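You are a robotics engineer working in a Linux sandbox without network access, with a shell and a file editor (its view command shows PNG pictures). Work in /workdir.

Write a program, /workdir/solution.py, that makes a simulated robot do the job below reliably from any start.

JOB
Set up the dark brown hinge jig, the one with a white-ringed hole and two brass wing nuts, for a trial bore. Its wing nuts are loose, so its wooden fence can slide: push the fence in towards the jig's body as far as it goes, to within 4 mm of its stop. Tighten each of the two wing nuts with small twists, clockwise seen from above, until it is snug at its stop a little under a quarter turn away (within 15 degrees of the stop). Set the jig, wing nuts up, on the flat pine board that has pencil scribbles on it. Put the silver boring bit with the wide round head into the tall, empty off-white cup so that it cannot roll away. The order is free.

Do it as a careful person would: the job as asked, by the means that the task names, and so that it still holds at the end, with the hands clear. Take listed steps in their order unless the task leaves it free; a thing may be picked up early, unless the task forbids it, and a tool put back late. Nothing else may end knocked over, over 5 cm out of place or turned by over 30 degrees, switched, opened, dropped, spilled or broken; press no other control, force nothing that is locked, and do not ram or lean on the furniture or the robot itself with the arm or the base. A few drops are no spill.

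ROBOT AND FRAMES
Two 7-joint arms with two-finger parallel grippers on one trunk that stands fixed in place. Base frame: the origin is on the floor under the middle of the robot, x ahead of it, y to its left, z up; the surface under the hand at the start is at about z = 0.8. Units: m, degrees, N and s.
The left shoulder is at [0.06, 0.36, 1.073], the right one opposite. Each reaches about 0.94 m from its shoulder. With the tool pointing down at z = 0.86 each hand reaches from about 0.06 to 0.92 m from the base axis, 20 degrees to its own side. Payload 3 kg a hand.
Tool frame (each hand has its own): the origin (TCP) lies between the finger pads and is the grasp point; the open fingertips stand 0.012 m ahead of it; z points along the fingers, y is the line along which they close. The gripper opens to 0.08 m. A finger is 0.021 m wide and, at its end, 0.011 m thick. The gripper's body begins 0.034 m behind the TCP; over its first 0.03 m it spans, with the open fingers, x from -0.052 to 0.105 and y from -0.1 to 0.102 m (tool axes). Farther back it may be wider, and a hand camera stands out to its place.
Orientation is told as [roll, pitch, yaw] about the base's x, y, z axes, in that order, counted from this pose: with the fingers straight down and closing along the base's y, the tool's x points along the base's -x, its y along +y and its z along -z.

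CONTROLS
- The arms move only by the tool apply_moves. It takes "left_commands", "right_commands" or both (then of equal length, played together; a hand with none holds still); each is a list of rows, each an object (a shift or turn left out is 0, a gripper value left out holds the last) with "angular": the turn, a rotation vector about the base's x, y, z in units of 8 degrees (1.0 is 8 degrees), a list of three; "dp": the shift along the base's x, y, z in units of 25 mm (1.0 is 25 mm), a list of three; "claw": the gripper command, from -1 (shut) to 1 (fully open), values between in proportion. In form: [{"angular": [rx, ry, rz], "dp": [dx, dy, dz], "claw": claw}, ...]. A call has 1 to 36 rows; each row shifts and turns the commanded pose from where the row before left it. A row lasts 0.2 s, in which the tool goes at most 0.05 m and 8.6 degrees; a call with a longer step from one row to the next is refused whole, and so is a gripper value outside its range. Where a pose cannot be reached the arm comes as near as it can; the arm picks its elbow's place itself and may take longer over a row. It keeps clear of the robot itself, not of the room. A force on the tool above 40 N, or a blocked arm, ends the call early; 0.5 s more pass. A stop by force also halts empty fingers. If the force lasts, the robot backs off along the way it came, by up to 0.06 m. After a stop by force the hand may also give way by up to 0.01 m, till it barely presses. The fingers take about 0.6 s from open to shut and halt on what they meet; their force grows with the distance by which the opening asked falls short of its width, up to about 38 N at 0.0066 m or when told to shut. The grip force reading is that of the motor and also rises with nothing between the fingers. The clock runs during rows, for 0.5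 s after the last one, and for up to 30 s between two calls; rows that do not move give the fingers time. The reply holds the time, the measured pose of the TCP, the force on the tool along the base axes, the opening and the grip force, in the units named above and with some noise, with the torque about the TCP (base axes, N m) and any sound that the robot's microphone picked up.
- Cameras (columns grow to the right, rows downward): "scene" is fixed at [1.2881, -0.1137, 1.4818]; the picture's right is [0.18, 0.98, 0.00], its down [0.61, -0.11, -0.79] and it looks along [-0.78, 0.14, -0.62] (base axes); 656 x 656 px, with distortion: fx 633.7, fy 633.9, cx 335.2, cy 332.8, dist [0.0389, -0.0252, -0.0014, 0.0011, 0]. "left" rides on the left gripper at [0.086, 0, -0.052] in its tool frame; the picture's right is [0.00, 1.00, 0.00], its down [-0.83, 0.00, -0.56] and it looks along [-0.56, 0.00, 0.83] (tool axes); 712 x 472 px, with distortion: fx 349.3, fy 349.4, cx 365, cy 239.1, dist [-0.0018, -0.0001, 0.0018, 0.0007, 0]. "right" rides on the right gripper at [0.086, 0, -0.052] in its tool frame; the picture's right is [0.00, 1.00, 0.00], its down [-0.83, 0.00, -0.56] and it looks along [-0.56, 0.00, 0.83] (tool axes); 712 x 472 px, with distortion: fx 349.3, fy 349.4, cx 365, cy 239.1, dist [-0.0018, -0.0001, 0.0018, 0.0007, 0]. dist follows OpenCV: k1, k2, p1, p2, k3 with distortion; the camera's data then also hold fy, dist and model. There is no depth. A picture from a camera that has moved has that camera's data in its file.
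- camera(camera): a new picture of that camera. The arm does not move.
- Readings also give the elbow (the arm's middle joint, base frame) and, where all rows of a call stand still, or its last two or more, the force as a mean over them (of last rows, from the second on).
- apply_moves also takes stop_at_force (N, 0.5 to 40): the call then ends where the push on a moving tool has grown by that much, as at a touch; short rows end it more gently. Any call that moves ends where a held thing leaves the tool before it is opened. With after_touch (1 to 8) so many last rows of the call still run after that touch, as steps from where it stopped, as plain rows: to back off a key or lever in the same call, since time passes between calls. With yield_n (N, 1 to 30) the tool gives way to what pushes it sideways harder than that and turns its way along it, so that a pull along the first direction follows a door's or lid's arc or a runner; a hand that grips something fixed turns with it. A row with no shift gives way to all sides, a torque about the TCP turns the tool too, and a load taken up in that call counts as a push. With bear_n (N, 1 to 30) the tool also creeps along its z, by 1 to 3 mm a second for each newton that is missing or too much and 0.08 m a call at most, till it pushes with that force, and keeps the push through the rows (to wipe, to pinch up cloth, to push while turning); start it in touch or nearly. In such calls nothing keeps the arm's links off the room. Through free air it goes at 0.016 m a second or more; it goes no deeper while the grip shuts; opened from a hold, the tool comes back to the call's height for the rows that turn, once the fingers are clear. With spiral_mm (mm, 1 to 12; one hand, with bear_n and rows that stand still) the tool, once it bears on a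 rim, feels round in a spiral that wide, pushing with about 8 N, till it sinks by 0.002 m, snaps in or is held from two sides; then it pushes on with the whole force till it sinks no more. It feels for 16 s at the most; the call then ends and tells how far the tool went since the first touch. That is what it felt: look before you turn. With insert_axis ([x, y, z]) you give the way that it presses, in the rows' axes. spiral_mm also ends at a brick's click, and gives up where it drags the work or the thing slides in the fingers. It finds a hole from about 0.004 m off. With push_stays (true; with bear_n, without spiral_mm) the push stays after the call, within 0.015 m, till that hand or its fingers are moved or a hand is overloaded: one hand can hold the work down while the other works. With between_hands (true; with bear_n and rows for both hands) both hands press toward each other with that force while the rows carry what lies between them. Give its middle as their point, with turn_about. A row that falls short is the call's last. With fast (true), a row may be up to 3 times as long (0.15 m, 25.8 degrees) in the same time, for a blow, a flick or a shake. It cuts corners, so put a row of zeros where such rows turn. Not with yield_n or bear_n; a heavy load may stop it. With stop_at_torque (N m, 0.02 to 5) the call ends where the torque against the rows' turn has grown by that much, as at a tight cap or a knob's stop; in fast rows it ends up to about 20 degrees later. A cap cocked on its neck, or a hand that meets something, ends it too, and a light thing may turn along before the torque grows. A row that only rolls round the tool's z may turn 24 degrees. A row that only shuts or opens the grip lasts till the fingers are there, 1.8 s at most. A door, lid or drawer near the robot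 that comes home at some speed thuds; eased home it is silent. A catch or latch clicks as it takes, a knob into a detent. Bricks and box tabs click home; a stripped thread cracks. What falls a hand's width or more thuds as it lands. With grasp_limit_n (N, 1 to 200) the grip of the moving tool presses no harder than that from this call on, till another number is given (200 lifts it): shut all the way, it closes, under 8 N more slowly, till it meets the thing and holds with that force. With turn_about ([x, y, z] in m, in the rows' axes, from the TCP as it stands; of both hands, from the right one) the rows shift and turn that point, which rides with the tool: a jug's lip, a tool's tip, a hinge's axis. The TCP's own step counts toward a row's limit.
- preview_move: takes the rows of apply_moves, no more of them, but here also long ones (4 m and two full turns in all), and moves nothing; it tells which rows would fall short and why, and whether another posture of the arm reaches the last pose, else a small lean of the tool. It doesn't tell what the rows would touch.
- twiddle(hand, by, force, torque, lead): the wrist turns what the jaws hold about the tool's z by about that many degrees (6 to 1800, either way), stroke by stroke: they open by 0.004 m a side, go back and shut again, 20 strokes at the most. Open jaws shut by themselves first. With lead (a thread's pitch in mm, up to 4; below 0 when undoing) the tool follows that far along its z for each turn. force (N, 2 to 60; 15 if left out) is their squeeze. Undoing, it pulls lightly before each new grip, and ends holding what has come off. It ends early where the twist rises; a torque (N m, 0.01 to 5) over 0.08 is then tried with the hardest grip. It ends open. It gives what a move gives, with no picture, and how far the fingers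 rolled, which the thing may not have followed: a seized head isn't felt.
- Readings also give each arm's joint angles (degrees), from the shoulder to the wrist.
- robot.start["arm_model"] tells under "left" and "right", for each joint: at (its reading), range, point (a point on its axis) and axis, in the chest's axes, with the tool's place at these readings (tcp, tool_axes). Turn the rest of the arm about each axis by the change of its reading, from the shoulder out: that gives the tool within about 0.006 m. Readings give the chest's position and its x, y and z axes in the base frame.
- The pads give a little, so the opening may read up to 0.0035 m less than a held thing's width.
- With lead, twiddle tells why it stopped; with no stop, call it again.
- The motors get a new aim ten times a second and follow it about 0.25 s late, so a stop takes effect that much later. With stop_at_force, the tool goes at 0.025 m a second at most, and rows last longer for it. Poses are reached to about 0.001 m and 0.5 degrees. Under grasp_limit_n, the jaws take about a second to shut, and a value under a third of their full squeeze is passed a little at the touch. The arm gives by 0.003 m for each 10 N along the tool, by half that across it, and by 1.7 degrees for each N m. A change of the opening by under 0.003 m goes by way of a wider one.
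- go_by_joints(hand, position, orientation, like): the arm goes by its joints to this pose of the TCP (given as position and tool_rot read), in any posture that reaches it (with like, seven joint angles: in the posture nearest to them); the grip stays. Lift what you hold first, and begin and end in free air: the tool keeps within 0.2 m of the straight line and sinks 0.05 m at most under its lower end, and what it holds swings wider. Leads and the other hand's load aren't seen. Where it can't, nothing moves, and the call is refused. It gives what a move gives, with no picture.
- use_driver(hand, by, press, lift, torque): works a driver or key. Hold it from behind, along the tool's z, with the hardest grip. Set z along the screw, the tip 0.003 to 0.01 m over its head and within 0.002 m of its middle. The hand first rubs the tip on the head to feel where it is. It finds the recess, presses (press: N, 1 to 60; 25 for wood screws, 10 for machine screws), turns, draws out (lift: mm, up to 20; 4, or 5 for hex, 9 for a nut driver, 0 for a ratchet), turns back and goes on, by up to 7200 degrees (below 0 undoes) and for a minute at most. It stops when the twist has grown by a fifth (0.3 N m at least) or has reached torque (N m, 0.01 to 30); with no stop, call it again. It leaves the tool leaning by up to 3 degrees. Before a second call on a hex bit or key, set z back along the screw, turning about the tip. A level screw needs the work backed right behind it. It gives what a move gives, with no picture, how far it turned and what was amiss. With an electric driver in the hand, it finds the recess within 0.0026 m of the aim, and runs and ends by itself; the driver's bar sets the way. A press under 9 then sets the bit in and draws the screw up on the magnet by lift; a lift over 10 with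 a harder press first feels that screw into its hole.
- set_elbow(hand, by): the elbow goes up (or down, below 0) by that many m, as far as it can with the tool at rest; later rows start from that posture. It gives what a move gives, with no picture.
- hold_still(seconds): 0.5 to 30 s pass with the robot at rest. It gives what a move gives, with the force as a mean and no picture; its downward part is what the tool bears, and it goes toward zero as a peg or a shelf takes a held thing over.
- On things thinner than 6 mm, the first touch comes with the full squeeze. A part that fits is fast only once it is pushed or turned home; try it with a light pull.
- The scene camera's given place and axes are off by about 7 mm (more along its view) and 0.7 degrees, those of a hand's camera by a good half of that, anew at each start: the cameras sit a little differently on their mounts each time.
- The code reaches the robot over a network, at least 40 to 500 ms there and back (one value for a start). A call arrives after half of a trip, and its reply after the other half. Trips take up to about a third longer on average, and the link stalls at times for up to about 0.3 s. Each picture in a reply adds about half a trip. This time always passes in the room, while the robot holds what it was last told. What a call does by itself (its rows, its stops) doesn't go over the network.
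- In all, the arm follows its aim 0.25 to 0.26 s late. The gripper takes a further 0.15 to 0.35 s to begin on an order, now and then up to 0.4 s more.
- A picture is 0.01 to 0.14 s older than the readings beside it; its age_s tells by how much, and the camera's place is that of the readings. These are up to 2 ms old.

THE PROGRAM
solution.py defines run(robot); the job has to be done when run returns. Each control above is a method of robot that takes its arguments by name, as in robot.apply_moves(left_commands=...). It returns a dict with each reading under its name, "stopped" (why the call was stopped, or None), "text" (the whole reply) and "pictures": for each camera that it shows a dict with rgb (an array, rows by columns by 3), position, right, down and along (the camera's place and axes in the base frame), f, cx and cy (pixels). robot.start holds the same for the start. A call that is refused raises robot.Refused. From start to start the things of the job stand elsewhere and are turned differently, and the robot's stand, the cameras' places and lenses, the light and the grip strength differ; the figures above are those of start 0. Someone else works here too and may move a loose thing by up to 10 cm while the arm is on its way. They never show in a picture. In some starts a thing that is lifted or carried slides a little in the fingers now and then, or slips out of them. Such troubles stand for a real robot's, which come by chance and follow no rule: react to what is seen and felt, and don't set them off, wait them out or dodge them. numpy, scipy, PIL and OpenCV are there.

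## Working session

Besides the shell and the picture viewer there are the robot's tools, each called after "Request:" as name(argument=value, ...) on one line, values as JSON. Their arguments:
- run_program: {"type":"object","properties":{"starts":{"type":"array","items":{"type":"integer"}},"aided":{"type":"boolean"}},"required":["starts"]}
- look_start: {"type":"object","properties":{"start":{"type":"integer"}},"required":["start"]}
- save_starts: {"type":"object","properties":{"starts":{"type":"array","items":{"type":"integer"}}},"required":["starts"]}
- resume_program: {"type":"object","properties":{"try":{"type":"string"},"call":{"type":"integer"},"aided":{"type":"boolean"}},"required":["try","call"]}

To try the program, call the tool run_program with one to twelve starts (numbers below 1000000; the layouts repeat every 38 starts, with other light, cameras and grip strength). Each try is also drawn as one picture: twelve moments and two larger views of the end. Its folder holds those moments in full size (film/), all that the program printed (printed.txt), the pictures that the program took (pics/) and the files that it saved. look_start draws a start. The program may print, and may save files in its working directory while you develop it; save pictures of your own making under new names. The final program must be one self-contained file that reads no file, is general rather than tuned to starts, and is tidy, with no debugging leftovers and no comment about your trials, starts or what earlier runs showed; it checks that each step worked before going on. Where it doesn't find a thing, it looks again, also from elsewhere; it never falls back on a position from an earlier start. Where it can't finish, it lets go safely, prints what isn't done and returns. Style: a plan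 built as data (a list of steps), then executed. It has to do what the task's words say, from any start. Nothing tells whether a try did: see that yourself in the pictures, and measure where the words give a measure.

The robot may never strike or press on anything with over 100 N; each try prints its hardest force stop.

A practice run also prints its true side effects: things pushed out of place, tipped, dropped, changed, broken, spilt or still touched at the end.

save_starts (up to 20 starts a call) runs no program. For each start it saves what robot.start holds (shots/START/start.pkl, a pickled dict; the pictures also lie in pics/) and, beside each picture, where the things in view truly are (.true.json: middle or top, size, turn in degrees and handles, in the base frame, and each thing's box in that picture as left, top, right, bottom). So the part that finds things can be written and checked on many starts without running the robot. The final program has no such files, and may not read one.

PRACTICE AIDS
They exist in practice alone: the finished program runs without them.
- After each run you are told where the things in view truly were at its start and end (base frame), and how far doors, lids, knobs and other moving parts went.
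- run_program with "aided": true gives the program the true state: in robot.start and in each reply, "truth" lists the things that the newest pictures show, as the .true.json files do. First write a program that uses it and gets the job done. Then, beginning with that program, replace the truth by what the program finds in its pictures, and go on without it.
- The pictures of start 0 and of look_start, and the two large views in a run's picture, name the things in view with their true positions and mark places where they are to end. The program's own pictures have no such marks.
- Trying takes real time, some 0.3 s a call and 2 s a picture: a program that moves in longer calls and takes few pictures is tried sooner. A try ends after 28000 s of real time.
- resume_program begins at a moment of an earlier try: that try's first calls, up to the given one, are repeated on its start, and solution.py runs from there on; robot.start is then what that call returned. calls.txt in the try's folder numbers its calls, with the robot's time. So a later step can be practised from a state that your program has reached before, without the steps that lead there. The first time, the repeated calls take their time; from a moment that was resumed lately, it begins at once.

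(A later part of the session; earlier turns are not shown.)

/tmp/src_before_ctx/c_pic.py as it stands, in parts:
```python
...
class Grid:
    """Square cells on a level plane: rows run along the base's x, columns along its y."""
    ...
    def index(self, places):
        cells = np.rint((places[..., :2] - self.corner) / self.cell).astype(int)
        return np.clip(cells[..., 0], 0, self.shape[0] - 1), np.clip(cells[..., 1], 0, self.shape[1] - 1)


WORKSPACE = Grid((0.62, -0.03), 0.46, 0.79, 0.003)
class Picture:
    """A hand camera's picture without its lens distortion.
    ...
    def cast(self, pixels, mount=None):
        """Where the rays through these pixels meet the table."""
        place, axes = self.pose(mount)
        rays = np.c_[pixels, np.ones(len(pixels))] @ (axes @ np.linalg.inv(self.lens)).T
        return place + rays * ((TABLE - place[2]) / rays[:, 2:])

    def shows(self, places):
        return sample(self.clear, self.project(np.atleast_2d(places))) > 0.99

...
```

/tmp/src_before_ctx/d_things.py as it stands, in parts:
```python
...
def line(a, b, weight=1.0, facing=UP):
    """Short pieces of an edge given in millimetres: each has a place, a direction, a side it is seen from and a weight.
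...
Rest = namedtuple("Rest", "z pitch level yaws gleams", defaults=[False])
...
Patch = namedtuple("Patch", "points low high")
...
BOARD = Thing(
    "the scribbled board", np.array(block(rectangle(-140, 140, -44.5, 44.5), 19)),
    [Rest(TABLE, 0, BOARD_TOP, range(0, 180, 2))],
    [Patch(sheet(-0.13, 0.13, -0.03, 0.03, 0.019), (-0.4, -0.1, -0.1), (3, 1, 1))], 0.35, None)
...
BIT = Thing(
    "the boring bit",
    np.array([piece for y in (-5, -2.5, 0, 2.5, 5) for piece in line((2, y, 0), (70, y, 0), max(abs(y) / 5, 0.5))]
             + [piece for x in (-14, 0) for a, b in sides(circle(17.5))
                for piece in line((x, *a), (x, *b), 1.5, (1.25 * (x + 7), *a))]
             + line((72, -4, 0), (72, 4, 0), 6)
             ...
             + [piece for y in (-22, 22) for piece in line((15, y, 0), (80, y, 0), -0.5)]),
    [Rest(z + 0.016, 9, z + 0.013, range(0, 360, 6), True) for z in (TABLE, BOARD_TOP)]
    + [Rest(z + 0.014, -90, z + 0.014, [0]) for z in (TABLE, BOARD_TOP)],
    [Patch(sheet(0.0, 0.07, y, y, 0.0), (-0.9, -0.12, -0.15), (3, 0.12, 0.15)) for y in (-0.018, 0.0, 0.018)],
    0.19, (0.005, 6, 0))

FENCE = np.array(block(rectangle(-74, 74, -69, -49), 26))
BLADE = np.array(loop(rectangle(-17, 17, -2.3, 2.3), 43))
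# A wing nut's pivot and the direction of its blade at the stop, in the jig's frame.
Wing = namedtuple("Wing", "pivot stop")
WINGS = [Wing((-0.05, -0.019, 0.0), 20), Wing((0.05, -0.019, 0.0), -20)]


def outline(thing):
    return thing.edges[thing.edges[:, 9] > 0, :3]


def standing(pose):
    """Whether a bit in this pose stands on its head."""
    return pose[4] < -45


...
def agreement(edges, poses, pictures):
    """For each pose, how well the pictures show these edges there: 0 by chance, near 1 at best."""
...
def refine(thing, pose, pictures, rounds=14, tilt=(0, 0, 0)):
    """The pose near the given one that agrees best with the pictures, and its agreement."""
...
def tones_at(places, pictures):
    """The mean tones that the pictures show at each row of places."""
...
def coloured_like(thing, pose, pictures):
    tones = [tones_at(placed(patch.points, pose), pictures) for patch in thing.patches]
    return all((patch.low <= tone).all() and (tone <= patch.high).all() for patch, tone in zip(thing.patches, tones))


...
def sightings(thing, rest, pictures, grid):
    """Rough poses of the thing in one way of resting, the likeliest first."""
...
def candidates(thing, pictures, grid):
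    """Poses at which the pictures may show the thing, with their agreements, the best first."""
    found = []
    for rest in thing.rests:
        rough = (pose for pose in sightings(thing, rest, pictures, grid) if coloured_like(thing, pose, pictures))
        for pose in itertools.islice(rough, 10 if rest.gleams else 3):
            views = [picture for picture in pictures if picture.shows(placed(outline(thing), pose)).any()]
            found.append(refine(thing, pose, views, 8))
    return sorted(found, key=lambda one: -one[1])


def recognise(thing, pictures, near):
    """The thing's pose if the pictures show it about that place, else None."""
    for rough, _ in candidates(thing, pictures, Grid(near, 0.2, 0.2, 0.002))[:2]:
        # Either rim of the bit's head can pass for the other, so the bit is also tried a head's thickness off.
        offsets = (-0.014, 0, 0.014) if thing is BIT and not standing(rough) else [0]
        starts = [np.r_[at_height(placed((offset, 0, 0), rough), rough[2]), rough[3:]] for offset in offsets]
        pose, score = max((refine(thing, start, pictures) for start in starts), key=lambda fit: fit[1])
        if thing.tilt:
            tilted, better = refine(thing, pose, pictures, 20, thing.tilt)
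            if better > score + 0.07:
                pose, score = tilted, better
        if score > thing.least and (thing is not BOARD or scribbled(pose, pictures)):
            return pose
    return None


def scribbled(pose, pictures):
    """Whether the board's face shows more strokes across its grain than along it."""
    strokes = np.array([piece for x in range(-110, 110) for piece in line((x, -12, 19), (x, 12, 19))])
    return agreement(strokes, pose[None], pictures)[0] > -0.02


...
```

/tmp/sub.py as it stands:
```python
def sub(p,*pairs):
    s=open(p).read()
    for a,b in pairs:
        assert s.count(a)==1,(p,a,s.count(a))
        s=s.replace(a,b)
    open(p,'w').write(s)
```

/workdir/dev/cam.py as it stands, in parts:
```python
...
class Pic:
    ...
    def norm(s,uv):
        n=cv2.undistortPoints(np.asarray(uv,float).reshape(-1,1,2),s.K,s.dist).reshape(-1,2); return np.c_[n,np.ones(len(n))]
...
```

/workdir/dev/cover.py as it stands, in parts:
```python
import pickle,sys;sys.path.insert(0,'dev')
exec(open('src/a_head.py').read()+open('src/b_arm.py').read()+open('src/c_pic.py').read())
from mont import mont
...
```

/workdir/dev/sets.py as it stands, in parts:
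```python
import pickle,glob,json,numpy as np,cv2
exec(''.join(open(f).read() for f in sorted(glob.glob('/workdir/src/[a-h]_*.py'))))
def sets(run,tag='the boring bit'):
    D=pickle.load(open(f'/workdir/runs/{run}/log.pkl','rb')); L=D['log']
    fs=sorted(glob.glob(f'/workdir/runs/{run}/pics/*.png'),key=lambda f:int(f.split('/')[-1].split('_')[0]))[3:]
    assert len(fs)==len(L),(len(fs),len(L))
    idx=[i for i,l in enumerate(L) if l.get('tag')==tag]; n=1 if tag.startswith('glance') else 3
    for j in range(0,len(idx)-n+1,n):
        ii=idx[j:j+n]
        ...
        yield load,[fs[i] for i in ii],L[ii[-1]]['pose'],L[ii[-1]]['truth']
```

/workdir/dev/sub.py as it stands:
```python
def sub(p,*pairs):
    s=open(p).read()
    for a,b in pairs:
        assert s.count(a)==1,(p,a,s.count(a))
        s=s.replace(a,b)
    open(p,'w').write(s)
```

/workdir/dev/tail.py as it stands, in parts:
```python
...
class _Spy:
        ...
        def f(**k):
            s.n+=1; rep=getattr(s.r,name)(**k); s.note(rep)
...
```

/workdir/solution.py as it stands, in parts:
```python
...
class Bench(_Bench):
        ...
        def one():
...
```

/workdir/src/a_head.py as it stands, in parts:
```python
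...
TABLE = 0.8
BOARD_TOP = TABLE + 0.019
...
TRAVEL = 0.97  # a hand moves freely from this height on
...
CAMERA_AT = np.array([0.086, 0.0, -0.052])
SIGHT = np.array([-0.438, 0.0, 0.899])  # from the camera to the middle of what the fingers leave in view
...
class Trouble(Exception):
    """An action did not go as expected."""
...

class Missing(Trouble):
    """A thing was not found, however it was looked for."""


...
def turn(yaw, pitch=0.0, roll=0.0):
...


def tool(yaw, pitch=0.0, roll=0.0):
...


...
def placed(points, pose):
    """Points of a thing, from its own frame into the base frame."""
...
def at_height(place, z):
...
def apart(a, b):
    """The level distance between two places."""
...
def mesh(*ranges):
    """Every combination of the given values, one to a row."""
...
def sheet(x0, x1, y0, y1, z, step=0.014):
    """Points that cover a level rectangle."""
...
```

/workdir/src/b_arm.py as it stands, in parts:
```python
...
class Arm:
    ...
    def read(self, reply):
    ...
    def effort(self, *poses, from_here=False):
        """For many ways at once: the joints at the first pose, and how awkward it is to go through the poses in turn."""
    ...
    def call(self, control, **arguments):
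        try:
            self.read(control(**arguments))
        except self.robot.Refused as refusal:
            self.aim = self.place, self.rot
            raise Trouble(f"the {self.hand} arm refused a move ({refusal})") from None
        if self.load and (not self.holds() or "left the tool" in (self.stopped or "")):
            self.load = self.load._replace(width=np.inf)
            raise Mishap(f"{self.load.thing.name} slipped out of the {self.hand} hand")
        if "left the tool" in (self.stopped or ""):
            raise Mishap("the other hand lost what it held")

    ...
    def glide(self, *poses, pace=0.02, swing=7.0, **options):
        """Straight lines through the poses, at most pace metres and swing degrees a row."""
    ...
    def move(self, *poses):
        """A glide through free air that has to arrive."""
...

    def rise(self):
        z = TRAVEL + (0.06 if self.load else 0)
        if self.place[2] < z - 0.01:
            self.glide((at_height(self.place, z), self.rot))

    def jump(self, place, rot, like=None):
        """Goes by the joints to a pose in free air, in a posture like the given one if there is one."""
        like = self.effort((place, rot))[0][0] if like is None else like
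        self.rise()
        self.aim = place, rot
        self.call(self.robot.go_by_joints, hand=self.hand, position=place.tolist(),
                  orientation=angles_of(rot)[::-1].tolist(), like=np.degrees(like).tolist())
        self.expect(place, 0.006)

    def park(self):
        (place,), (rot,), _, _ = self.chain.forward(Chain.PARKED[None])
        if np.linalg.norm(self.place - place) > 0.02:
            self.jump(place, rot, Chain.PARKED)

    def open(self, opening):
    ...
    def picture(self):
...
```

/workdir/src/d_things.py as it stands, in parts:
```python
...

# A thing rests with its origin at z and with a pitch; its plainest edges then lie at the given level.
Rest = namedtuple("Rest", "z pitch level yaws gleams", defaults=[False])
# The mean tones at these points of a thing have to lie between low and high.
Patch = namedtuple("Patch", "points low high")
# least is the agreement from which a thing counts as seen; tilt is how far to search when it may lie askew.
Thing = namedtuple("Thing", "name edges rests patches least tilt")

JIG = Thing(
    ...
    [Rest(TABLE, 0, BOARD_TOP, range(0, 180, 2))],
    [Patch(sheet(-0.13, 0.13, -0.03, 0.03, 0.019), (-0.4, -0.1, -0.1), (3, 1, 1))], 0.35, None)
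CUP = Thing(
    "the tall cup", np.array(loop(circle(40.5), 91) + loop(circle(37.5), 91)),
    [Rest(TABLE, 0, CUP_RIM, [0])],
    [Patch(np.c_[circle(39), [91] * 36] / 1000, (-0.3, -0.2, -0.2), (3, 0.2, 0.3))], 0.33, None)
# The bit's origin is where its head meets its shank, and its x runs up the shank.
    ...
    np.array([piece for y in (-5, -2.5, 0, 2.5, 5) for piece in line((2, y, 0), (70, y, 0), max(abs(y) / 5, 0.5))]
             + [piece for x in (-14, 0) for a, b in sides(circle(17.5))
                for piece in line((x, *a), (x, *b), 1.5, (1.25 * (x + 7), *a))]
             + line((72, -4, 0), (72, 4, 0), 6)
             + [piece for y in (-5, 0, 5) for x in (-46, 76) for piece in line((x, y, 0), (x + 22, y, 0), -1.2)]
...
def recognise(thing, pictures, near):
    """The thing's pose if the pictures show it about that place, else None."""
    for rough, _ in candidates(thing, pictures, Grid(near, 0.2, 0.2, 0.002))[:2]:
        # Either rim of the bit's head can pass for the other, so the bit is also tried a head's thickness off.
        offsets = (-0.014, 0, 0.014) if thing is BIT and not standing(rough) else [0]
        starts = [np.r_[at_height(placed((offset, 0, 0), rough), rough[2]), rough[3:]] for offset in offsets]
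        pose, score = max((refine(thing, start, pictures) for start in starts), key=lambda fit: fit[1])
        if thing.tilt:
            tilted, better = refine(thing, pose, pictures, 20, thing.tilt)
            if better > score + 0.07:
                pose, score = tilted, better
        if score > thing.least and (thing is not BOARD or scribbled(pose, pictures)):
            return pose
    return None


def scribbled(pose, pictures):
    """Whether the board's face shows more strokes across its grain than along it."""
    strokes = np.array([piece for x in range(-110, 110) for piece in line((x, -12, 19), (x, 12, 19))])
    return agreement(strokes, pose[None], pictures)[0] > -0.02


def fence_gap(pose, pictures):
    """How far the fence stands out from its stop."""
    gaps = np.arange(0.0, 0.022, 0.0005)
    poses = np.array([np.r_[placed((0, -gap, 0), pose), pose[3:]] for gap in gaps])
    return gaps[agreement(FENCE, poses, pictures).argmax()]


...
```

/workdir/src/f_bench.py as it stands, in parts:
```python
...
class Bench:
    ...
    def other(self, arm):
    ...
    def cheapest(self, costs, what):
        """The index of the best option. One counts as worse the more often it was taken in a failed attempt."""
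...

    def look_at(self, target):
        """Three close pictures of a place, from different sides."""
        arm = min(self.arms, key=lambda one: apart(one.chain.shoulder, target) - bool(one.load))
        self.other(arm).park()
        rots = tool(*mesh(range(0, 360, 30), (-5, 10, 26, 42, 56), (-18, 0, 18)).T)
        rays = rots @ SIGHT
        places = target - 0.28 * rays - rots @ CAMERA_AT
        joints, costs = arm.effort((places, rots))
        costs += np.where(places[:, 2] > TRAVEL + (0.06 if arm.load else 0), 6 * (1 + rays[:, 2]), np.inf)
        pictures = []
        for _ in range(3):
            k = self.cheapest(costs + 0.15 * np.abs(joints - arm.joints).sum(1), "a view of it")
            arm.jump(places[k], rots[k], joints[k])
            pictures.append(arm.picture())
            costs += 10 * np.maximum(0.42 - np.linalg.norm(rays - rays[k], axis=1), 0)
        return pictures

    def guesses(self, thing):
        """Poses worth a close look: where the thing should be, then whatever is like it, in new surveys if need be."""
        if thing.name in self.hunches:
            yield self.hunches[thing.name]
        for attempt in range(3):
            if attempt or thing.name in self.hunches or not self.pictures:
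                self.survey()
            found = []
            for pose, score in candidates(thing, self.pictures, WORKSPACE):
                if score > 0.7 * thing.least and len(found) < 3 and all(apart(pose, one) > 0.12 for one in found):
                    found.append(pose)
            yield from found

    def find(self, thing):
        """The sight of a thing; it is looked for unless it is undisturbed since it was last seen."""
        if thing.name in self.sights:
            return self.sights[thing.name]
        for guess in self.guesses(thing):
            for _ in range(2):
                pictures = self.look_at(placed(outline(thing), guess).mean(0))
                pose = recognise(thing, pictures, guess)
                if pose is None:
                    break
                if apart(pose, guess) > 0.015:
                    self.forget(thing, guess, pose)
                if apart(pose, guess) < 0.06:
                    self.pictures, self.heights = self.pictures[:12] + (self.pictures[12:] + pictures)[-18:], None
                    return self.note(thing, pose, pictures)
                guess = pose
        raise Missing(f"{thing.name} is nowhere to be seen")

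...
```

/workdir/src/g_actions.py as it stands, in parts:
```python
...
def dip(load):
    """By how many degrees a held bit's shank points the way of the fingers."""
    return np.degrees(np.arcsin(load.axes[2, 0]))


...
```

View /tmp/a.png

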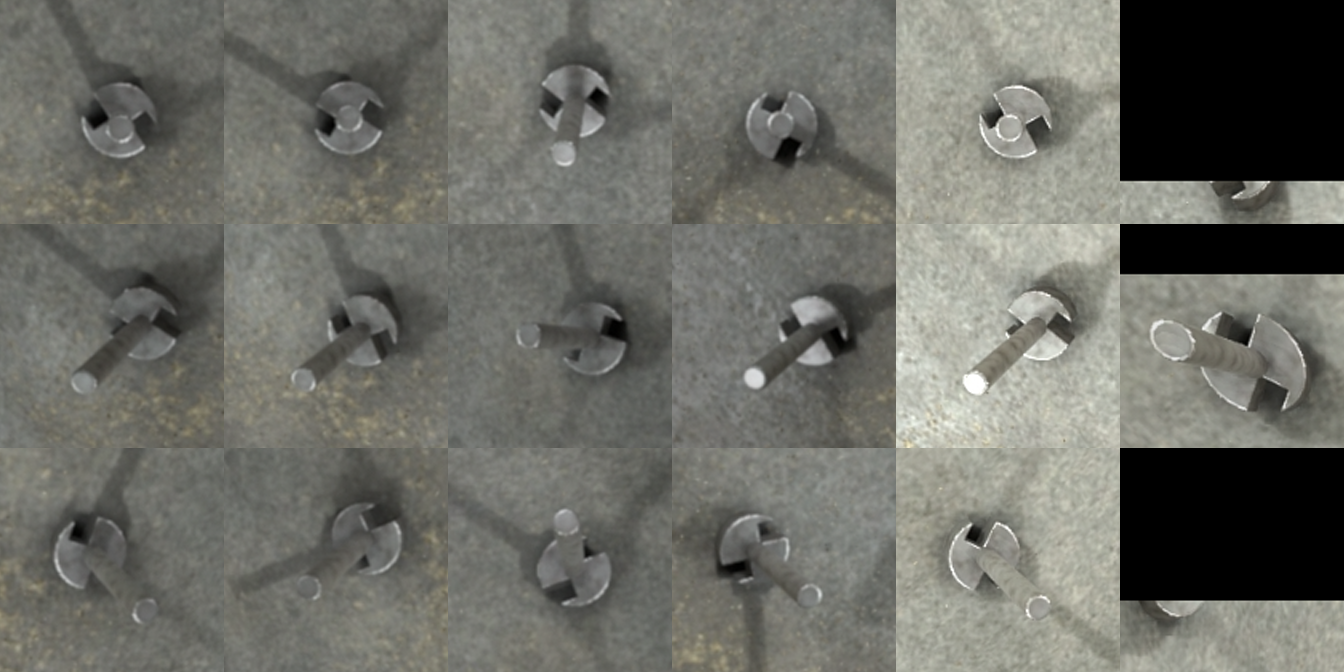

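```bash
cd /workdir; cat > /tmp/e5.py <<'EOF'
import sys; sys.path.insert(0,'/tmp')
from sub import sub
sub('src/d_things.py',
('''    [Rest(z + 0.016, 9, z + 0.013, range(0, 360, 6), True) for z in (TABLE, BOARD_TOP)]
    + [Rest(z + 0.014, -90, z + 0.014, [0]) for z in (TABLE, BOARD_TOP)],
''','''    [Rest(z + 0.016, 9, z + 0.013, range(0, 360, 6), True) for z in (TABLE, BOARD_TOP)],
'''),
('''    0.19, (0.005, 6, 0))
''','''    0.19, (0.005, 6, 0))
# Stood on its head, the bit shows as two rings: the back of the head and the end of the shank.
STANDING_BIT = BIT._replace(
    edges=np.array([piece for x, radius, weight in ((0, 17.3, 1), (72, 4.6, 1), (0, 27, -0.4))
                    for a, b in sides(circle(radius)) for piece in line((x, *a), (x, *b), weight, (1, 0, 0))]),
    rests=[Rest(z + 0.014, -90, z + 0.014, [0]) for z in (TABLE, BOARD_TOP)],
    patches=[Patch(sheet(-0.001, 0.0, -0.015, 0.015, 0.0, 0.003), (-1.2, -0.15, -0.2), (3, 0.15, 0.2))],
    least=0.33, tilt=None)
'''),
('''    """Poses at which the pictures may show the thing, with their agreements, the best first."""
    found = []
    for rest in thing.rests:
        rough = (pose for pose in sightings(thing, rest, pictures, grid) if coloured_like(thing, pose, pictures))
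        for pose in itertools.islice(rough, 10 if rest.gleams else 3):
            views = [picture for picture in pictures if picture.shows(placed(outline(thing), pose)).any()]
            found.append(refine(thing, pose, views, 8))
    return sorted(found, key=lambda one: -one[1])
''','''    """Forms and poses in which the pictures may show the thing, each with its agreement as a share of the least."""
    found = []
    for form in [BIT, STANDING_BIT] if thing is BIT else [thing]:
        for rest in form.rests:
            rough = (pose for pose in sightings(form, rest, pictures, grid) if coloured_like(form, pose, pictures))
            for pose in itertools.islice(rough, 10 if rest.gleams else 3):
                views = [picture for picture in pictures if picture.shows(placed(outline(form), pose)).any()]
                pose, score = refine(form, pose, views, 8)
                found.append((form, pose, score / form.least))
    return sorted(found, key=lambda one: -one[2])
'''),
('''    for rough, _ in candidates(thing, pictures, Grid(near, 0.2, 0.2, 0.002))[:2]:
''','''    for form, rough, _ in candidates(thing, pictures, Grid(near, 0.2, 0.2, 0.002))[:2]:
'''),
("if thing is BIT and not standing(rough) else [0]","if form is BIT else [0]"),
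('''max((refine(thing, start, pictures) for start in starts), key=lambda fit: fit[1])
        if thing.tilt:
            tilted, better = refine(thing, pose, pictures, 20, thing.tilt)
''','''max((refine(form, start, pictures) for start in starts), key=lambda fit: fit[1])
        if form.tilt:
            tilted, better = refine(form, pose, pictures, 20, form.tilt)
'''),
("        if score > thing.least and (thing is not BOARD","        if score > form.least and (thing is not BOARD"))
sub('src/f_bench.py',
('''            for pose, score in candidates(thing, self.pictures, WORKSPACE):
                if score > 0.7 * thing.least and len''','''            for _, pose, share in candidates(thing, self.pictures, WORKSPACE):
                if share > 0.7 and len'''))
sub('src/g_actions.py',("np.arcsin(load.axes[2, 0])","np.arctan2(load.axes[2, 0], np.hypot(*load.axes[:2, 0]))"))
EOF
python3 /tmp/e5.py; cat > /tmp/q.py <<'EOF'
exec(open('dev/sets.py').read())
import sys
for run,tags in (('033_start162',['the boring bit']),('033_start166',['the boring bit']),('032_start157',['the boring bit','the hinge jig']),('031_start152',['the boring bit','the hinge jig','the tall cup'])):
  out=[];fal=[];ly=[]
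  for tag in tags:
   for n,(load,fs,pose,T) in enumerate(sets(run,tag)):
    if run.endswith('162') and n%2: continue
    P=load(); t=T['hinge cup bit']; c=np.array(t['centre'])
    near=P[0].cast(np.array([[365,200.]]))[0]
    C=candidates(BIT,P,Grid(near,.2,.2,.002))
    if t['tilt']>90 and apart(near,c)<.15: out.append([(round(float(s*f.least),2),round(float(1000*apart(p,c)))) for f,p,s in C if f is not BIT and apart(p,c)<.02][:1])
    fal.append(max([s*f.least for f,p,s in C if f is not BIT and apart(p,c)>.02]+[0]))
    ly.append(max([s*f.least for f,p,s in C if f is BIT and (apart(p,c)>.06 or t['tilt']>90)]+[0]))
  print(run,'true',out,'\n false standing',np.round(fal,2),'\n false lying',np.round(ly,2),flush=True)
EOF
time python3 /tmp/q.py
```

```text
033_start162 true [[(0.3, 6)], [(0.33, 5)], [(0.38, 5)], [(0.3, 5)], [(0.35, 6)], [(0.4, 6)], [(0.29, 5)], [(0.31, 6)], [(0.33, 6)]] 
 false standing [0.14 0.15 0.09 0.1  0.16 0.11 0.16 0.14 0.07 0.07] 
 false lying [0.11 0.02 0.02 0.02 0.07 0.08 0.14 0.05 0.12 0.1 ]
033_start166 true [[(0.35, 6)]] 
 false standing [0.17 0.1  0.09 0.14 0.17 0.12 0.09 0.15 0.13 0.13 0.23 0.12 0.11 0.12
 0.11 0.11 0.13 0.12 0.16 0.12 0.11 0.11 0.15 0.1  0.18 0.12 0.28 0.11
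 0.12 0.12 0.11 0.15] 
 false lying [0.06 0.13 0.11 0.11 0.17 0.05 0.06 0.07 0.06 0.11 0.08 0.09 0.1  0.08
 0.09 0.09 0.09 0.13 0.08 0.16 0.13 0.09 0.16 0.1  0.11 0.03 0.16 0.2
 0.15 0.16 0.19 0.07]
032_start157 true [] 
 false standing [0.15 0.14 0.19 0.1  0.13 0.15 0.11 0.1  0.16 0.13 0.14 0.15 0.11 0.11
 0.2  0.11 0.12 0.09 0.09] 
 false lying [0.06 0.09 0.07 0.19 0.11 0.1  0.08 0.11 0.1  0.07 0.07 0.07 0.08 0.09
 0.09 0.13 0.09 0.14 0.19]
031_start152 true [[(0.38, 7)], [(0.1, 14)]] 
 false standing [0.1  0.12 0.08 0.2  0.08 0.12 0.16 0.13 0.1  0.14 0.11 0.13] 
 false lying [0.1  0.05 0.07 0.1  0.11 0.14 0.08 0.12 0.04 0.08 0.07 0.08]
real	7m59.141s
user	7m21.215s
sys	0m2.043s
```

```bash
cd /workdir; cat > /tmp/q.py <<'EOF'
exec(open('dev/sets.py').read())
def ring(x,r,w=1): return np.array([piece for a,b in sides(circle(r)) for piece in line((x,*a),(x,*b),w,(1,0,0))])
tr=[]
for run in ('033_start162','033_start166'):
   for n,(load,fs,pose,T) in enumerate(sets(run)):
    t=T['hinge cup bit']; c=np.array(t['centre'])
    if t['tilt']<90 or (run.endswith('162') and n%2) or (run.endswith('166') and n!=1): continue
    P=load(); p=np.r_[c[:2]-turn(t['yaw'])[:2,0]*.0055,.814,0,-90,0]
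    p,s=refine(STANDING_BIT,p,P); tr.append((P,p)); print(round(s,2),np.round(1000*(turn(t['yaw']).T@(p[:3]-c)),1))
for name,xs,rs in (('head',(-6,-4,-2,0,2,4),(16,16.5,17,17.5,18,18.5)),('end',(66,68,70,72,74),(3.5,4,4.5,5,5.5))):
    print(name,rs)
    for x in xs: print(x,[round(float(np.mean([agreement(ring(x,r),p[None],P)[0] for P,p in tr])),2) for r in rs])
EOF
time python3 /tmp/q.py
```

```text
0.3 [ -6.1  -0.7 -26. ]
0.33 [ -5.1  -0.4 -26. ]
0.39 [ -5.2  -0.7 -26. ]
0.31 [ -5.4  -0.3 -26. ]
0.35 [ -5.8  -0.7 -26. ]
0.4 [ -6.1  -0.4 -26. ]
0.3 [ -5.5   0.2 -26. ]
0.32 [ -5.8  -1.5 -26. ]
0.33 [ -5.5  -0.2 -26. ]
0.35 [ -5.5   0.4 -26. ]
head (16, 16.5, 17, 17.5, 18, 18.5)
-6 [0.22, 0.27, 0.31, 0.35, 0.35, 0.31]
-4 [0.19, 0.24, 0.32, 0.4, 0.42, 0.35]
-2 [0.17, 0.21, 0.32, 0.43, 0.44, 0.36]
0 [0.17, 0.21, 0.31, 0.41, 0.4, 0.32]
2 [0.19, 0.23, 0.29, 0.33, 0.33, 0.27]
4 [0.18, 0.22, 0.26, 0.28, 0.26, 0.22]
end (3.5, 4, 4.5, 5, 5.5)
66 [0.12, 0.08, 0.09, 0.13, 0.14]
68 [0.21, 0.21, 0.22, 0.22, 0.19]
70 [0.25, 0.27, 0.35, 0.38, 0.28]
72 [0.26, 0.27, 0.34, 0.36, 0.26]
74 [0.18, 0.18, 0.21, 0.22, 0.18]
real	0m11.185s
user	0m9.775s
sys	0m1.159s
```

```bash
cd /workdir; python3 - <<'EOF'
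import sys; sys.path.insert(0,'/tmp')
from sub import sub
sub('src/d_things.py',("((0, 17.3, 1), (72, 4.6, 1), (0, 27, -0.4))","((0, 17.7, 1), (72.5, 4.8, 1), (0, 27, -0.4))"),
("[Rest(z + 0.014, -90, z + 0.014, [0]) for","[Rest(z + 0.0125, -90, z + 0.0125, [0]) for"))
EOF
cat > /tmp/q.py <<'EOF'
exec(open('dev/sets.py').read())
import sys
def ring(x,r,w=1): return np.array([piece for a,b in sides(circle(r)) for piece in line((x,*a),(x,*b),w,(1,0,0))])
H,E,N=ring(0,17.7),ring(72.5,4.8),ring(0,27)
print(len(H),len(E))
tr=[];fa=[]
for run,tags in eval(sys.argv[1]):
  for tag in tags:
   for n,(load,fs,pose,T) in enumerate(sets(run,tag)):
    P=load(); t=T['hinge cup bit']; c=np.array(t['centre'])
    near=P[0].cast(np.array([[365,200.]]))[0]
    for f,p,s in candidates(STANDING_BIT,P,Grid(near,.2,.2,.002)):
        row=[round(float(x),2) for x in (s*f.least,agreement(H,p[None],P)[0],agreement(E,p[None],P)[0])]
        (tr if t['tilt']>80 and apart(p,c)<.012 else fa).append(row+[run[-3:],n,p[:3].round(2).tolist(),int(sum(q.shows(p[:3])[0] for q in P))])
print('true',[r[:3] for r in sorted(tr) if r[0]>.2]); print(*sorted(fa)[-6:],sep='\n')
EOF
python3 /tmp/q.py "(('033_start162',['the boring bit']),('032_start157',['the boring bit','the hinge jig']),('031_start152',['the hinge jig','the tall cup']))" > /tmp/o1 & python3 /tmp/q.py "(('033_start166',['the boring bit']),('031_start143',['the boring bit','the hinge jig']))" > /tmp/o2; wait; cat /tmp/o1 /tmp/o2
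```

```text
72 36
true [[0.36, 0.42, 0.36], [0.37, 0.4, 0.41], [0.37, 0.41, 0.41], [0.37, 0.44, 0.34], [0.37, 0.44, 0.36], [0.37, 0.45, 0.32], [0.37, 0.45, 0.33], [0.37, 0.45, 0.33], [0.38, 0.46, 0.34], [0.38, 0.53, 0.51], [0.4, 0.44, 0.41], [0.4, 0.46, 0.4], [0.4, 0.48, 0.37], [0.4, 0.49, 0.33], [0.41, 0.46, 0.42], [0.42, 0.46, 0.46], [0.43, 0.47, 0.44], [0.43, 0.49, 0.43], [0.44, 0.44, 0.54], [0.46, 0.49, 0.51]]
[0.17, 0.34, 0.0, '162', 2, [0.68, -0.03, 0.83], 1]
[0.19, 0.25, 0.0, '157', 2, [0.18, 0.39, 0.83], 2]
[0.19, 0.26, 0.0, '162', 11, [0.18, -0.32, 0.83], 0]
[0.19, 0.28, 0.2, '157', 0, [0.9, 0.33, 0.83], 1]
[0.19, 0.42, -0.01, '152', 0, [0.85, 0.05, 0.81], 3]
[0.2, 0.26, 0.26, '162', 3, [0.6, -0.02, 0.83], 1]
72 36
true [[0.4, 0.43, 0.45], [0.42, 0.47, 0.48]]
[0.16, 0.24, -0.0, '166', 26, [0.16, 0.39, 0.83], 1]
[0.17, 0.32, 0.0, '166', 24, [0.36, 0.16, 0.83], 1]
[0.19, 0.38, 0.03, '143', 0, [0.89, 0.04, 0.81], 3]
[0.21, 0.42, -0.02, '143', 1, [0.76, 0.02, 0.83], 3]
[0.24, 0.3, 0.0, '166', 10, [-0.01, 0.44, 0.83], 1]
[0.28, 0.37, 0.0, '166', 26, [0.13, 0.31, 0.83], 1]
```

```bash
cd /workdir; sh dev/trouble.sh runs/033_start162 7 0 1; grep -B3 "refused" runs/033_start162/full.txt | cut -c1-140; cat > /tmp/e6.py <<'EOF'
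import sys; sys.path.insert(0,'/tmp')
from sub import sub
sub('src/d_things.py',("    least=0.33, tilt=None)","    least=0.28, tilt=None)"))
s=open('src/f_bench.py').read()
a=s.index('    def look_at'); b=s.index('    def guesses')
s=s[:a]+'''    def look_at(self, target):
        """Three close pictures of a place, from different sides; none if it is out of reach."""
        rots = tool(*mesh(range(0, 360, 30), (-5, 10, 26, 42, 56), (-18, 0, 18)).T)
        rays = rots @ SIGHT
        for arm in sorted(self.arms, key=lambda one: apart(one.chain.shoulder, target) - bool(one.load)):
            places = target - (0.32 if arm.load else 0.28) * rays - rots @ CAMERA_AT
            joints, costs = arm.effort((places, rots))
            costs += np.where(places[:, 2] > arm.free_level(), 6 * (1 + rays[:, 2]), np.inf)
            if np.isfinite(costs).sum() >= 3:
                break
        else:
            return []
        self.other(arm).park()
        pictures = []
        for _ in range(3):
            k = self.cheapest(costs + 0.15 * np.abs(joints - arm.joints).sum(1), "a view of it")
            arm.jump(places[k], rots[k], joints[k])
            pictures.append(arm.picture())
            costs += 10 * np.maximum(0.42 - np.linalg.norm(rays - rays[k], axis=1), 0)
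        return pictures

'''+s[b:]
open('src/f_bench.py','w').write(s)
sub('src/f_bench.py',
('''            for _ in range(2):
                pictures = self.look_at(placed(outline(thing), guess).mean(0))
                pose = recognise(thing, pictures, guess)
''','''            for _ in range(3):
                pictures = self.look_at(placed(outline(thing), guess).mean(0))
                pose = recognise(thing, pictures, guess) if pictures else None
'''))
sub('src/b_arm.py',
('''    def rise(self):
        z = TRAVEL + (0.06 if self.load else 0)
        if self.place[2] < z - 0.01:
            self.glide((at_height(self.place, z), self.rot))
''','''    def free_level(self):
        return TRAVEL + (0.06 if self.load else 0)

    def rise(self):
        if self.place[2] < self.free_level() - 0.01:
            self.glide((at_height(self.place, self.free_level()), self.rot))
'''))
EOF
python3 /tmp/e6.py; cat > /tmp/q.py <<'EOF'
exec(open('dev/sets.py').read())
for run,which in (('033_start166',(1,2,3)),('032_start157',(0,))):
  D=pickle.load(open(f'runs/{run}/log.pkl','rb')); L=D['log']
  fs=sorted(glob.glob(f'runs/{run}/pics/*.png'),key=lambda f:int(f.split('/')[-1].split('_')[0]))[3:]
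  idx=[i for i,l in enumerate(L) if 'tag' not in l and abs(l['pic']['position'][2]-1.2)<.01]
  for j in which:
    ii=idx[12*j:12*j+12]
    P=[Picture(dict(L[i]['pic'],rgb=cv2.imread(fs[i])[...,::-1]),D['mounts'][L[i]['hand']],L[i]['opening']) for i in ii]
    print(run,L[ii[-1]]['truth']['hinge cup bit']['centre'],[('LS'[f is not BIT],p[:2].round(2).tolist(),round(float(s),2)) for f,p,s in candidates(BIT,P,WORKSPACE)[:5]],flush=True)
EOF
python3 /tmp/q.py
```

```text
216 #98 apply l 3 [0.4758,-0.1595,0.9628] [-0.1,0.0,-30.0] F [-0.8,-0.5,0.2] o 0.0261 
218 #99 apply l 11 {'saf': 6} [0.4751,-0.1593,0.9084] [-0.1,0.0,-30.1] F [0.2,0.7,0.4] o 0.0261 
221 #100 apply l 8 {'saf': 6} [0.4757,-0.1587,0.873] [-0.1,0.0,-30.1] F [0.1,-0.5,0.2] o 0.0261 
222 #101 apply l 1 [0.4758,-0.1587,0.8731] [-0.1,-0.1,-30.1] F [0.0,0.4,1.3] o 0.009 
222 ACTION hand_over_bit
222 choose a bare spot [2] of (300,) 0.65 first 1.53
225 #102 apply l 7 {'saf': 14} [0.4765,-0.1594,0.9039] [-0.1,0.0,-30.1] F [-0.6,-0.1,0.2] o 0.0 
225 TROUBLE boring bit slipped out of left hand
579  choose the boring bit [0, 1] of (2, 12) 0.22 first 0.20
599    #227 go_by r 0  [0.3262, -0.7001, 1.1456] [0.4, 0.5, -45.6] F [-0.8, -0.2, 0.2] o 0.0453  
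601    #228 apply l 1  [0.3265, 0.7003, 1.1456] [-0.4, 0.9, 45.2] F [0.2, -0.9, 0.9] o 0.026  
601 TROUBLE the left arm refused a move (it found no way there; nothing moved)
033_start166 [0.515, -0.242, 0.84] [('S', [0.85, 0.09], 1.18), ('S', [0.86, 0.09], 0.9), ('L', [0.17, -0.35], 0.64), ('L', [0.17, 0.35], 0.61), ('L', [1.03, -0.56], 0.56)]
033_start166 [0.515, -0.242, 0.84] [('S', [0.86, 0.09], 1.17), ('S', [0.85, 0.09], 1.15), ('S', [0.18, 0.5], 0.56), ('L', [0.29, 0.33], 0.5), ('S', [0.17, -0.49], 0.46)]
033_start166 [0.515, -0.242, 0.84] [('S', [0.85, 0.1], 1.07), ('S', [0.86, 0.09], 0.87), ('L', [0.17, -0.35], 0.66), ('L', [0.17, 0.35], 0.59), ('L', [1.03, -0.56], 0.57)]
032_start157 [0.49, -0.362, 0.818] [('L', [0.47, -0.38], 1.1), ('L', [0.69, -0.61], 0.75), ('L', [0.52, -0.35], 0.57), ('S', [1.03, 0.51], 0.54), ('S', [1.05, 0.52], 0.53)]
```

```bash
cd /workdir; cat > /tmp/q.py <<'EOF'
exec(open('dev/sets.py').read())
def ring(x,r,w=1): return np.array([piece for a,b in sides(circle(r)) for piece in line((x,*a),(x,*b),w,(1,0,0))])
H,E,N=ring(0,17.7),ring(72.5,4.8),ring(0,27)
for run,which in (('033_start166',(1,2)),):
  D=pickle.load(open(f'runs/{run}/log.pkl','rb')); L=D['log']
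  fs=sorted(glob.glob(f'runs/{run}/pics/*.png'),key=lambda f:int(f.split('/')[-1].split('_')[0]))[3:]
  idx=[i for i,l in enumerate(L) if 'tag' not in l and abs(l['pic']['position'][2]-1.2)<.01]
  for j in which:
    ii=idx[12*j:12*j+12]
    P=[Picture(dict(L[i]['pic'],rgb=cv2.imread(fs[i])[...,::-1]),D['mounts'][L[i]['hand']],L[i]['opening']) for i in ii]
    f=STANDING_BIT
    for n,p in enumerate(sightings(f,f.rests[0],P,WORKSPACE)):
        if n<12 or apart(p,np.array([.52,-.239]))<.02:
            V=[q for q in P if q.shows(placed(outline(f),p)).any()]; p2,s=refine(f,p,V,8)
            print(n,p[:2].round(3),len(V),coloured_like(f,p,P),tones_at(placed(f.patches[0].points,p),P).round(2),*[round(float(x),2) for x in (s,agreement(H,p2[None],V)[0],agreement(E,p2[None],V)[0])])
    p=np.array([.52,-.239,.8125,0,-90,0]); V=[q for q in P if q.shows(placed(outline(f),p)).any()]; print('true',len(V),refine(f,p,V,8))
EOF
python3 /tmp/q.py
```

```text
0 [0.863 0.09 ] 5 True [-0.52  0.02 -0.01] 0.25 0.47 0.08
1 [0.17  0.471] 1 True [-0.29 -0.   -0.1 ] 0.12 0.24 0.0
2 [ 0.17  -0.471] 1 True [-0.48 -0.01 -0.09] 0.09 0.18 -0.0
3 [1.007 0.378] 1 True [-0.54 -0.    0.07] 0.15 0.22 0.17
4 [ 0.869 -0.603] 3 True [ 0.3  -0.   -0.11] 0.06 0.23 0.01
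5 [ 0.395 -0.099] 3 True [0.47 0.03 0.05] 0.09 0.2 0.0
6 [ 0.695 -0.756] 1 True [-0.38 -0.01  0.02] 0.12 0.15 0.15
7 [ 0.908 -0.69 ] 1 False [-0.33  0.64  0.21] 0.16 0.3 0.26
8 [0.188 0.474] 1 True [-0.86 -0.02 -0.09] 0.11 0.22 -0.0
9 [0.218 0.348] 2 True [-0.96 -0.03 -0.08] 0.1 0.18 0.12
10 [0.851 0.447] 2 False [-0.57 -0.2   0.05] 0.09 0.22 0.01
11 [ 0.218 -0.783] 1 True [-0.41 -0.    0.01] 0.06 0.11 0.01
37 [ 0.521 -0.24 ] 4 True [-0.26  0.01  0.01] 0.27 0.32 0.36
true 4 (array([  0.52034755,  -0.23961944,   0.8125    ,   2.0594072 ,
       -90.        ,   0.        ]), np.float64(0.2714336590988376))
0 [0.863 0.093] 4 True [-0.65  0.03 -0.01] 0.33 0.58 0.14
1 [0.923 0.105] 4 False [-0.96  0.24  0.29] 0.13 0.27 -0.0
2 [0.17  0.492] 2 True [-0.05 -0.   -0.05] 0.12 0.19 0.08
3 [ 0.17  -0.492] 2 True [-0.22 -0.   -0.05] 0.13 0.18 0.09
4 [ 0.698 -0.753] 1 True [-0.42 -0.02  0.01] 0.12 0.18 0.0
5 [ 0.395 -0.099] 5 True [0.48 0.01 0.04] 0.08 0.16 0.06
6 [1.01  0.375] 2 True [-0.55 -0.    0.05] 0.13 0.22 -0.02
7 [ 0.179 -0.729] 1 True [-0.4   0.    0.01] 0.07 0.13 0.0
8 [1.013 0.636] 1 False [-1.45 -0.    0.04] 0.11 0.29 -0.01
9 [ 0.971 -0.546] 1 True [0.01 0.05 0.05] 0.13 0.2 0.0
10 [0.854 0.471] 3 True [-0.18 -0.11  0.02] 0.1 0.2 0.01
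11 [0.173 0.453] 2 True [-0.57 -0.02 -0.09] 0.06 0.15 0.01
46 [ 0.521 -0.24 ] 4 True [-0.36  0.02  0.01] 0.33 0.34 0.54
true 4 (array([  0.52031294,  -0.23991312,   0.8125    ,  -0.77505307,
       -90.        ,   0.        ]), np.float64(0.3242072971566046))
```

```bash
cd /workdir; cat > /tmp/e7.py <<'EOF'
import sys; sys.path.insert(0,'/tmp')
from sub import sub
sub('src/d_things.py',
('''# A thing rests with its origin at z and with a pitch; its plainest edges then lie at the given level.
Rest = namedtuple("Rest", "z pitch level yaws gleams", defaults=[False])
''','''# A thing rests with its origin at z and with a pitch; its plainest edges then lie at the given level.
# So many of the likeliest places are tried, as found by those edges or by the gleam of a shank.
Rest = namedtuple("Rest", "z pitch level yaws tries gleams", defaults=[3, False])
'''),
('''# least is the agreement from which a thing counts as seen; tilt is how far to search when it may lie askew.
Thing = namedtuple("Thing", "name edges rests patches least tilt")
''','''# Edges that tell a thing from its look-alikes, and the agreement that they have to reach.
Mark = namedtuple("Mark", "edges least")
# least is the agreement from which a thing counts as seen; tilt is how far to search when it may lie askew.
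Thing = namedtuple("Thing", "name edges rests patches least tilt mark", defaults=[None, None])
'''),
('''(3, 1, 1))], 0.35, None)
''','''(3, 1, 1))], 0.35,
    mark=Mark(np.array([piece for x in range(-110, 110) for piece in line((x, -12, 19), (x, 12, 19))]), -0.02))
'''),
("(3, 0.2, 0.3))], 0.33, None)","(3, 0.2, 0.3))], 0.33)"),
("range(0, 360, 6), True)","range(0, 360, 6), 10, True)"),
('''             + [piece for x in (-14, 0) for a, b in sides(circle(17.5))
                for piece in line((x, *a), (x, *b), 1.5, (1.25 * (x + 7), *a))]
''','''             + [piece for x in (-14, 0) for a, b in sides(circle(17.5))
                for piece in line((x, *a), (x, *b), 1.5, (1.25 * (x + 7), *a))]
'''),
('''    edges=np.array([piece for x, radius, weight in ((0, 17.7, 1), (72.5, 4.8, 1), (0, 27, -0.4))
                    for a, b in sides(circle(radius)) for piece in line((x, *a), (x, *b), weight, (1, 0, 0))]),
    rests=[Rest(z + 0.0125, -90, z + 0.0125, [0]) for z in (TABLE, BOARD_TOP)],
''','''    edges=np.array(collar(0, 17.7) + collar(72.5, 4.8) + collar(0, 27, -0.4)),
    rests=[Rest(z + 0.0125, -90, z + 0.0125, [0], tries) for z, tries in ((TABLE, 60), (BOARD_TOP, 20))],
'''),
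("    least=0.28, tilt=None)","    least=0.26, tilt=None, mark=Mark(np.array(collar(72.5, 4.8)), 0.2))"),
('''# A thing rests with''','''def collar(x, radius, weight=1.0):
    return [piece for a, b in sides(circle(radius)) for piece in line((x, *a), (x, *b), weight, (1, 0, 0))]


# A thing rests with'''),
("itertools.islice(rough, 10 if rest.gleams else 3)","itertools.islice(rough, rest.tries)"),
('''                found.append((form, pose, score / form.least))
''','''                if not form.mark or agreement(form.mark.edges, pose[None], views)[0] > form.mark.least:
                    found.append((form, pose, score / form.least))
'''),
(" and (thing is not BOARD or scribbled(pose, pictures)):",":"))
s=open('src/d_things.py').read()
a=s.index('def scribbled'); b=s.index('def fence_gap')
open('src/d_things.py','w').write(s[:a]+s[b:])
sub('src/b_arm.py',
('''        like = self.effort((place, rot))[0][0] if like is None else like
        self.rise()
        self.aim = place, rot
''','''        self.rise()
        try:
            self.swing(place, rot, like)
        except Refusal:
            self.swing(np.array([0.5, 0.3 * self.side, 1.12]), tool(0))
            self.swing(place, rot, like)

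    def swing(self, place, rot, like=None):
        like = self.effort((place, rot))[0][0] if like is None else like
        self.aim = place, rot
'''),
('''"""Goes by the joints to a pose in free air, in a posture like the given one if there is one."""''','''"""Goes by the joints to a pose in free air, in a posture like the given one; if need be by way of the middle."""'''),
('''raise Trouble(f"the {self.hand} arm refused''','''raise Refusal(f"the {self.hand} arm refused'''))
sub('src/a_head.py',('''class Missing(Trouble):''','''class Refusal(Trouble):
    """The robot would not make a move."""


class Missing(Trouble):'''))
EOF
python3 /tmp/e7.py; cat > /tmp/q.py <<'EOF'
exec(open('dev/sets.py').read())
import sys,time
for run,j in eval(sys.argv[1]):
    D=pickle.load(open(f'runs/{run}/log.pkl','rb')); L=D['log']
    fs=sorted(glob.glob(f'runs/{run}/pics/*.png'),key=lambda f:int(f.split('/')[-1].split('_')[0]))[3:]
    idx=[i for i,l in enumerate(L) if 'tag' not in l and abs(l['pic']['position'][2]-1.2)<.01]
    ii=idx[12*j:12*j+12]; T=L[ii[-1]]['truth']
    P=[Picture(dict(L[i]['pic'],rgb=cv2.imread(fs[i])[...,::-1]),D['mounts'][L[i]['hand']],L[i]['opening']) for i in ii]
    t=time.time(); c=np.array(T['hinge cup bit']['centre']); b=np.array(T['pencil-marked pine board']['centre'])
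    C=candidates(BIT,P,WORKSPACE); t=time.time()-t
    B=candidates(BOARD._replace(mark=None),P,WORKSPACE)
    print(run,'%.0fs'%t,*['%s%s%.2f'%('LS'[f is not BIT],'*' if apart(p,c)<.04 else '',s) for f,p,s in C[:4]],'| board',*['%s%.2f/%.3f'%('*' if apart(p,b)<.02 else '',s,agreement(BOARD.mark.edges,p[None],P)[0]) for f,p,s in B],flush=True)
EOF
python3 /tmp/q.py "[('033_start166',1),('033_start166',2)]+[('032_start%d'%s,0) for s in (157,160,162,165,166)]" > /tmp/o1 & python3 /tmp/q.py "[('032_start167',0)]+[('031_start%d'%s,0) for s in (130,143,152,154,155)]" > /tmp/o2; wait; cat /tmp/o1 /tmp/o2
```

```text
033_start166 13s S*1.04 S0.74 L0.64 S0.62 | board *2.23/0.117 1.22/-0.151 0.96/0.002
033_start166 17s S*1.26 L0.50 L0.39 L0.37 | board *2.30/0.117 0.97/-0.178 0.90/-0.003
032_start157 17s L*1.10 L0.75 L*0.57 S0.52 | board *2.20/0.092 *2.19/0.092 1.01/-0.147
032_start160 19s L*1.84 S0.87 L*0.65 L0.56 | board *2.28/0.127 0.97/-0.117 0.80/-0.092
032_start162 19s L*1.41 L0.61 S0.59 S0.56 | board *2.02/0.094 1.42/0.098 0.88/-0.120
032_start165 18s L*1.37 L0.77 L0.65 L*0.64 | board *2.02/0.090 1.25/0.069 1.02/-0.129
032_start166 15s L*1.52 L0.59 L0.57 L0.57 | board *2.23/0.121 1.03/-0.165 0.88/-0.004
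032_start167 11s L*1.75 S0.84 L*0.82 L0.74 | board *2.17/0.094 1.20/0.087 1.04/-0.133
031_start130 19s L*1.70 L0.65 L0.51 L0.49 | board *2.21/0.114 0.96/-0.132 0.54/0.007
031_start143 17s L*1.60 L0.69 L0.65 L*0.56 | board *2.17/0.104 1.02/-0.133 0.59/-0.315
031_start152 19s L*1.51 L*0.61 L0.60 L0.54 | board *2.13/0.133 1.00/-0.146 0.62/-0.016
031_start154 19s L*1.52 L0.72 S0.61 L0.52 | board *2.27/0.126 *1.64/0.113 0.91/-0.041
031_start155 19s L*1.26 S0.65 L0.59 L0.56 | board *2.16/0.085 1.03/-0.158 0.79/-0.023
```

```bash
cd /workdir && ls && ls src && wc -l src/* && cat build.sh && cp solution.py dev/last_exp_solution.py
```

```text
build.sh
dev
full.txt
pics
runs
shots
solution.py
src
start0
a_head.py
b_arm.py
c_pic.py
d_things.py
e_relief.py
f_bench.py
g_actions.py
h_plan.py
  104 src/a_head.py
  216 src/b_arm.py
  156 src/c_pic.py
  257 src/d_things.py
   83 src/e_relief.py
  182 src/f_bench.py
  435 src/g_actions.py
   50 src/h_plan.py
 1483 total
#!/bin/sh
cd /workdir
cat src/[a-h]_*.py > solution.py
[ "$1" = dev ] && cat dev/tail.py >> solution.py
python3 -c "import solution" && wc -l solution.py
```

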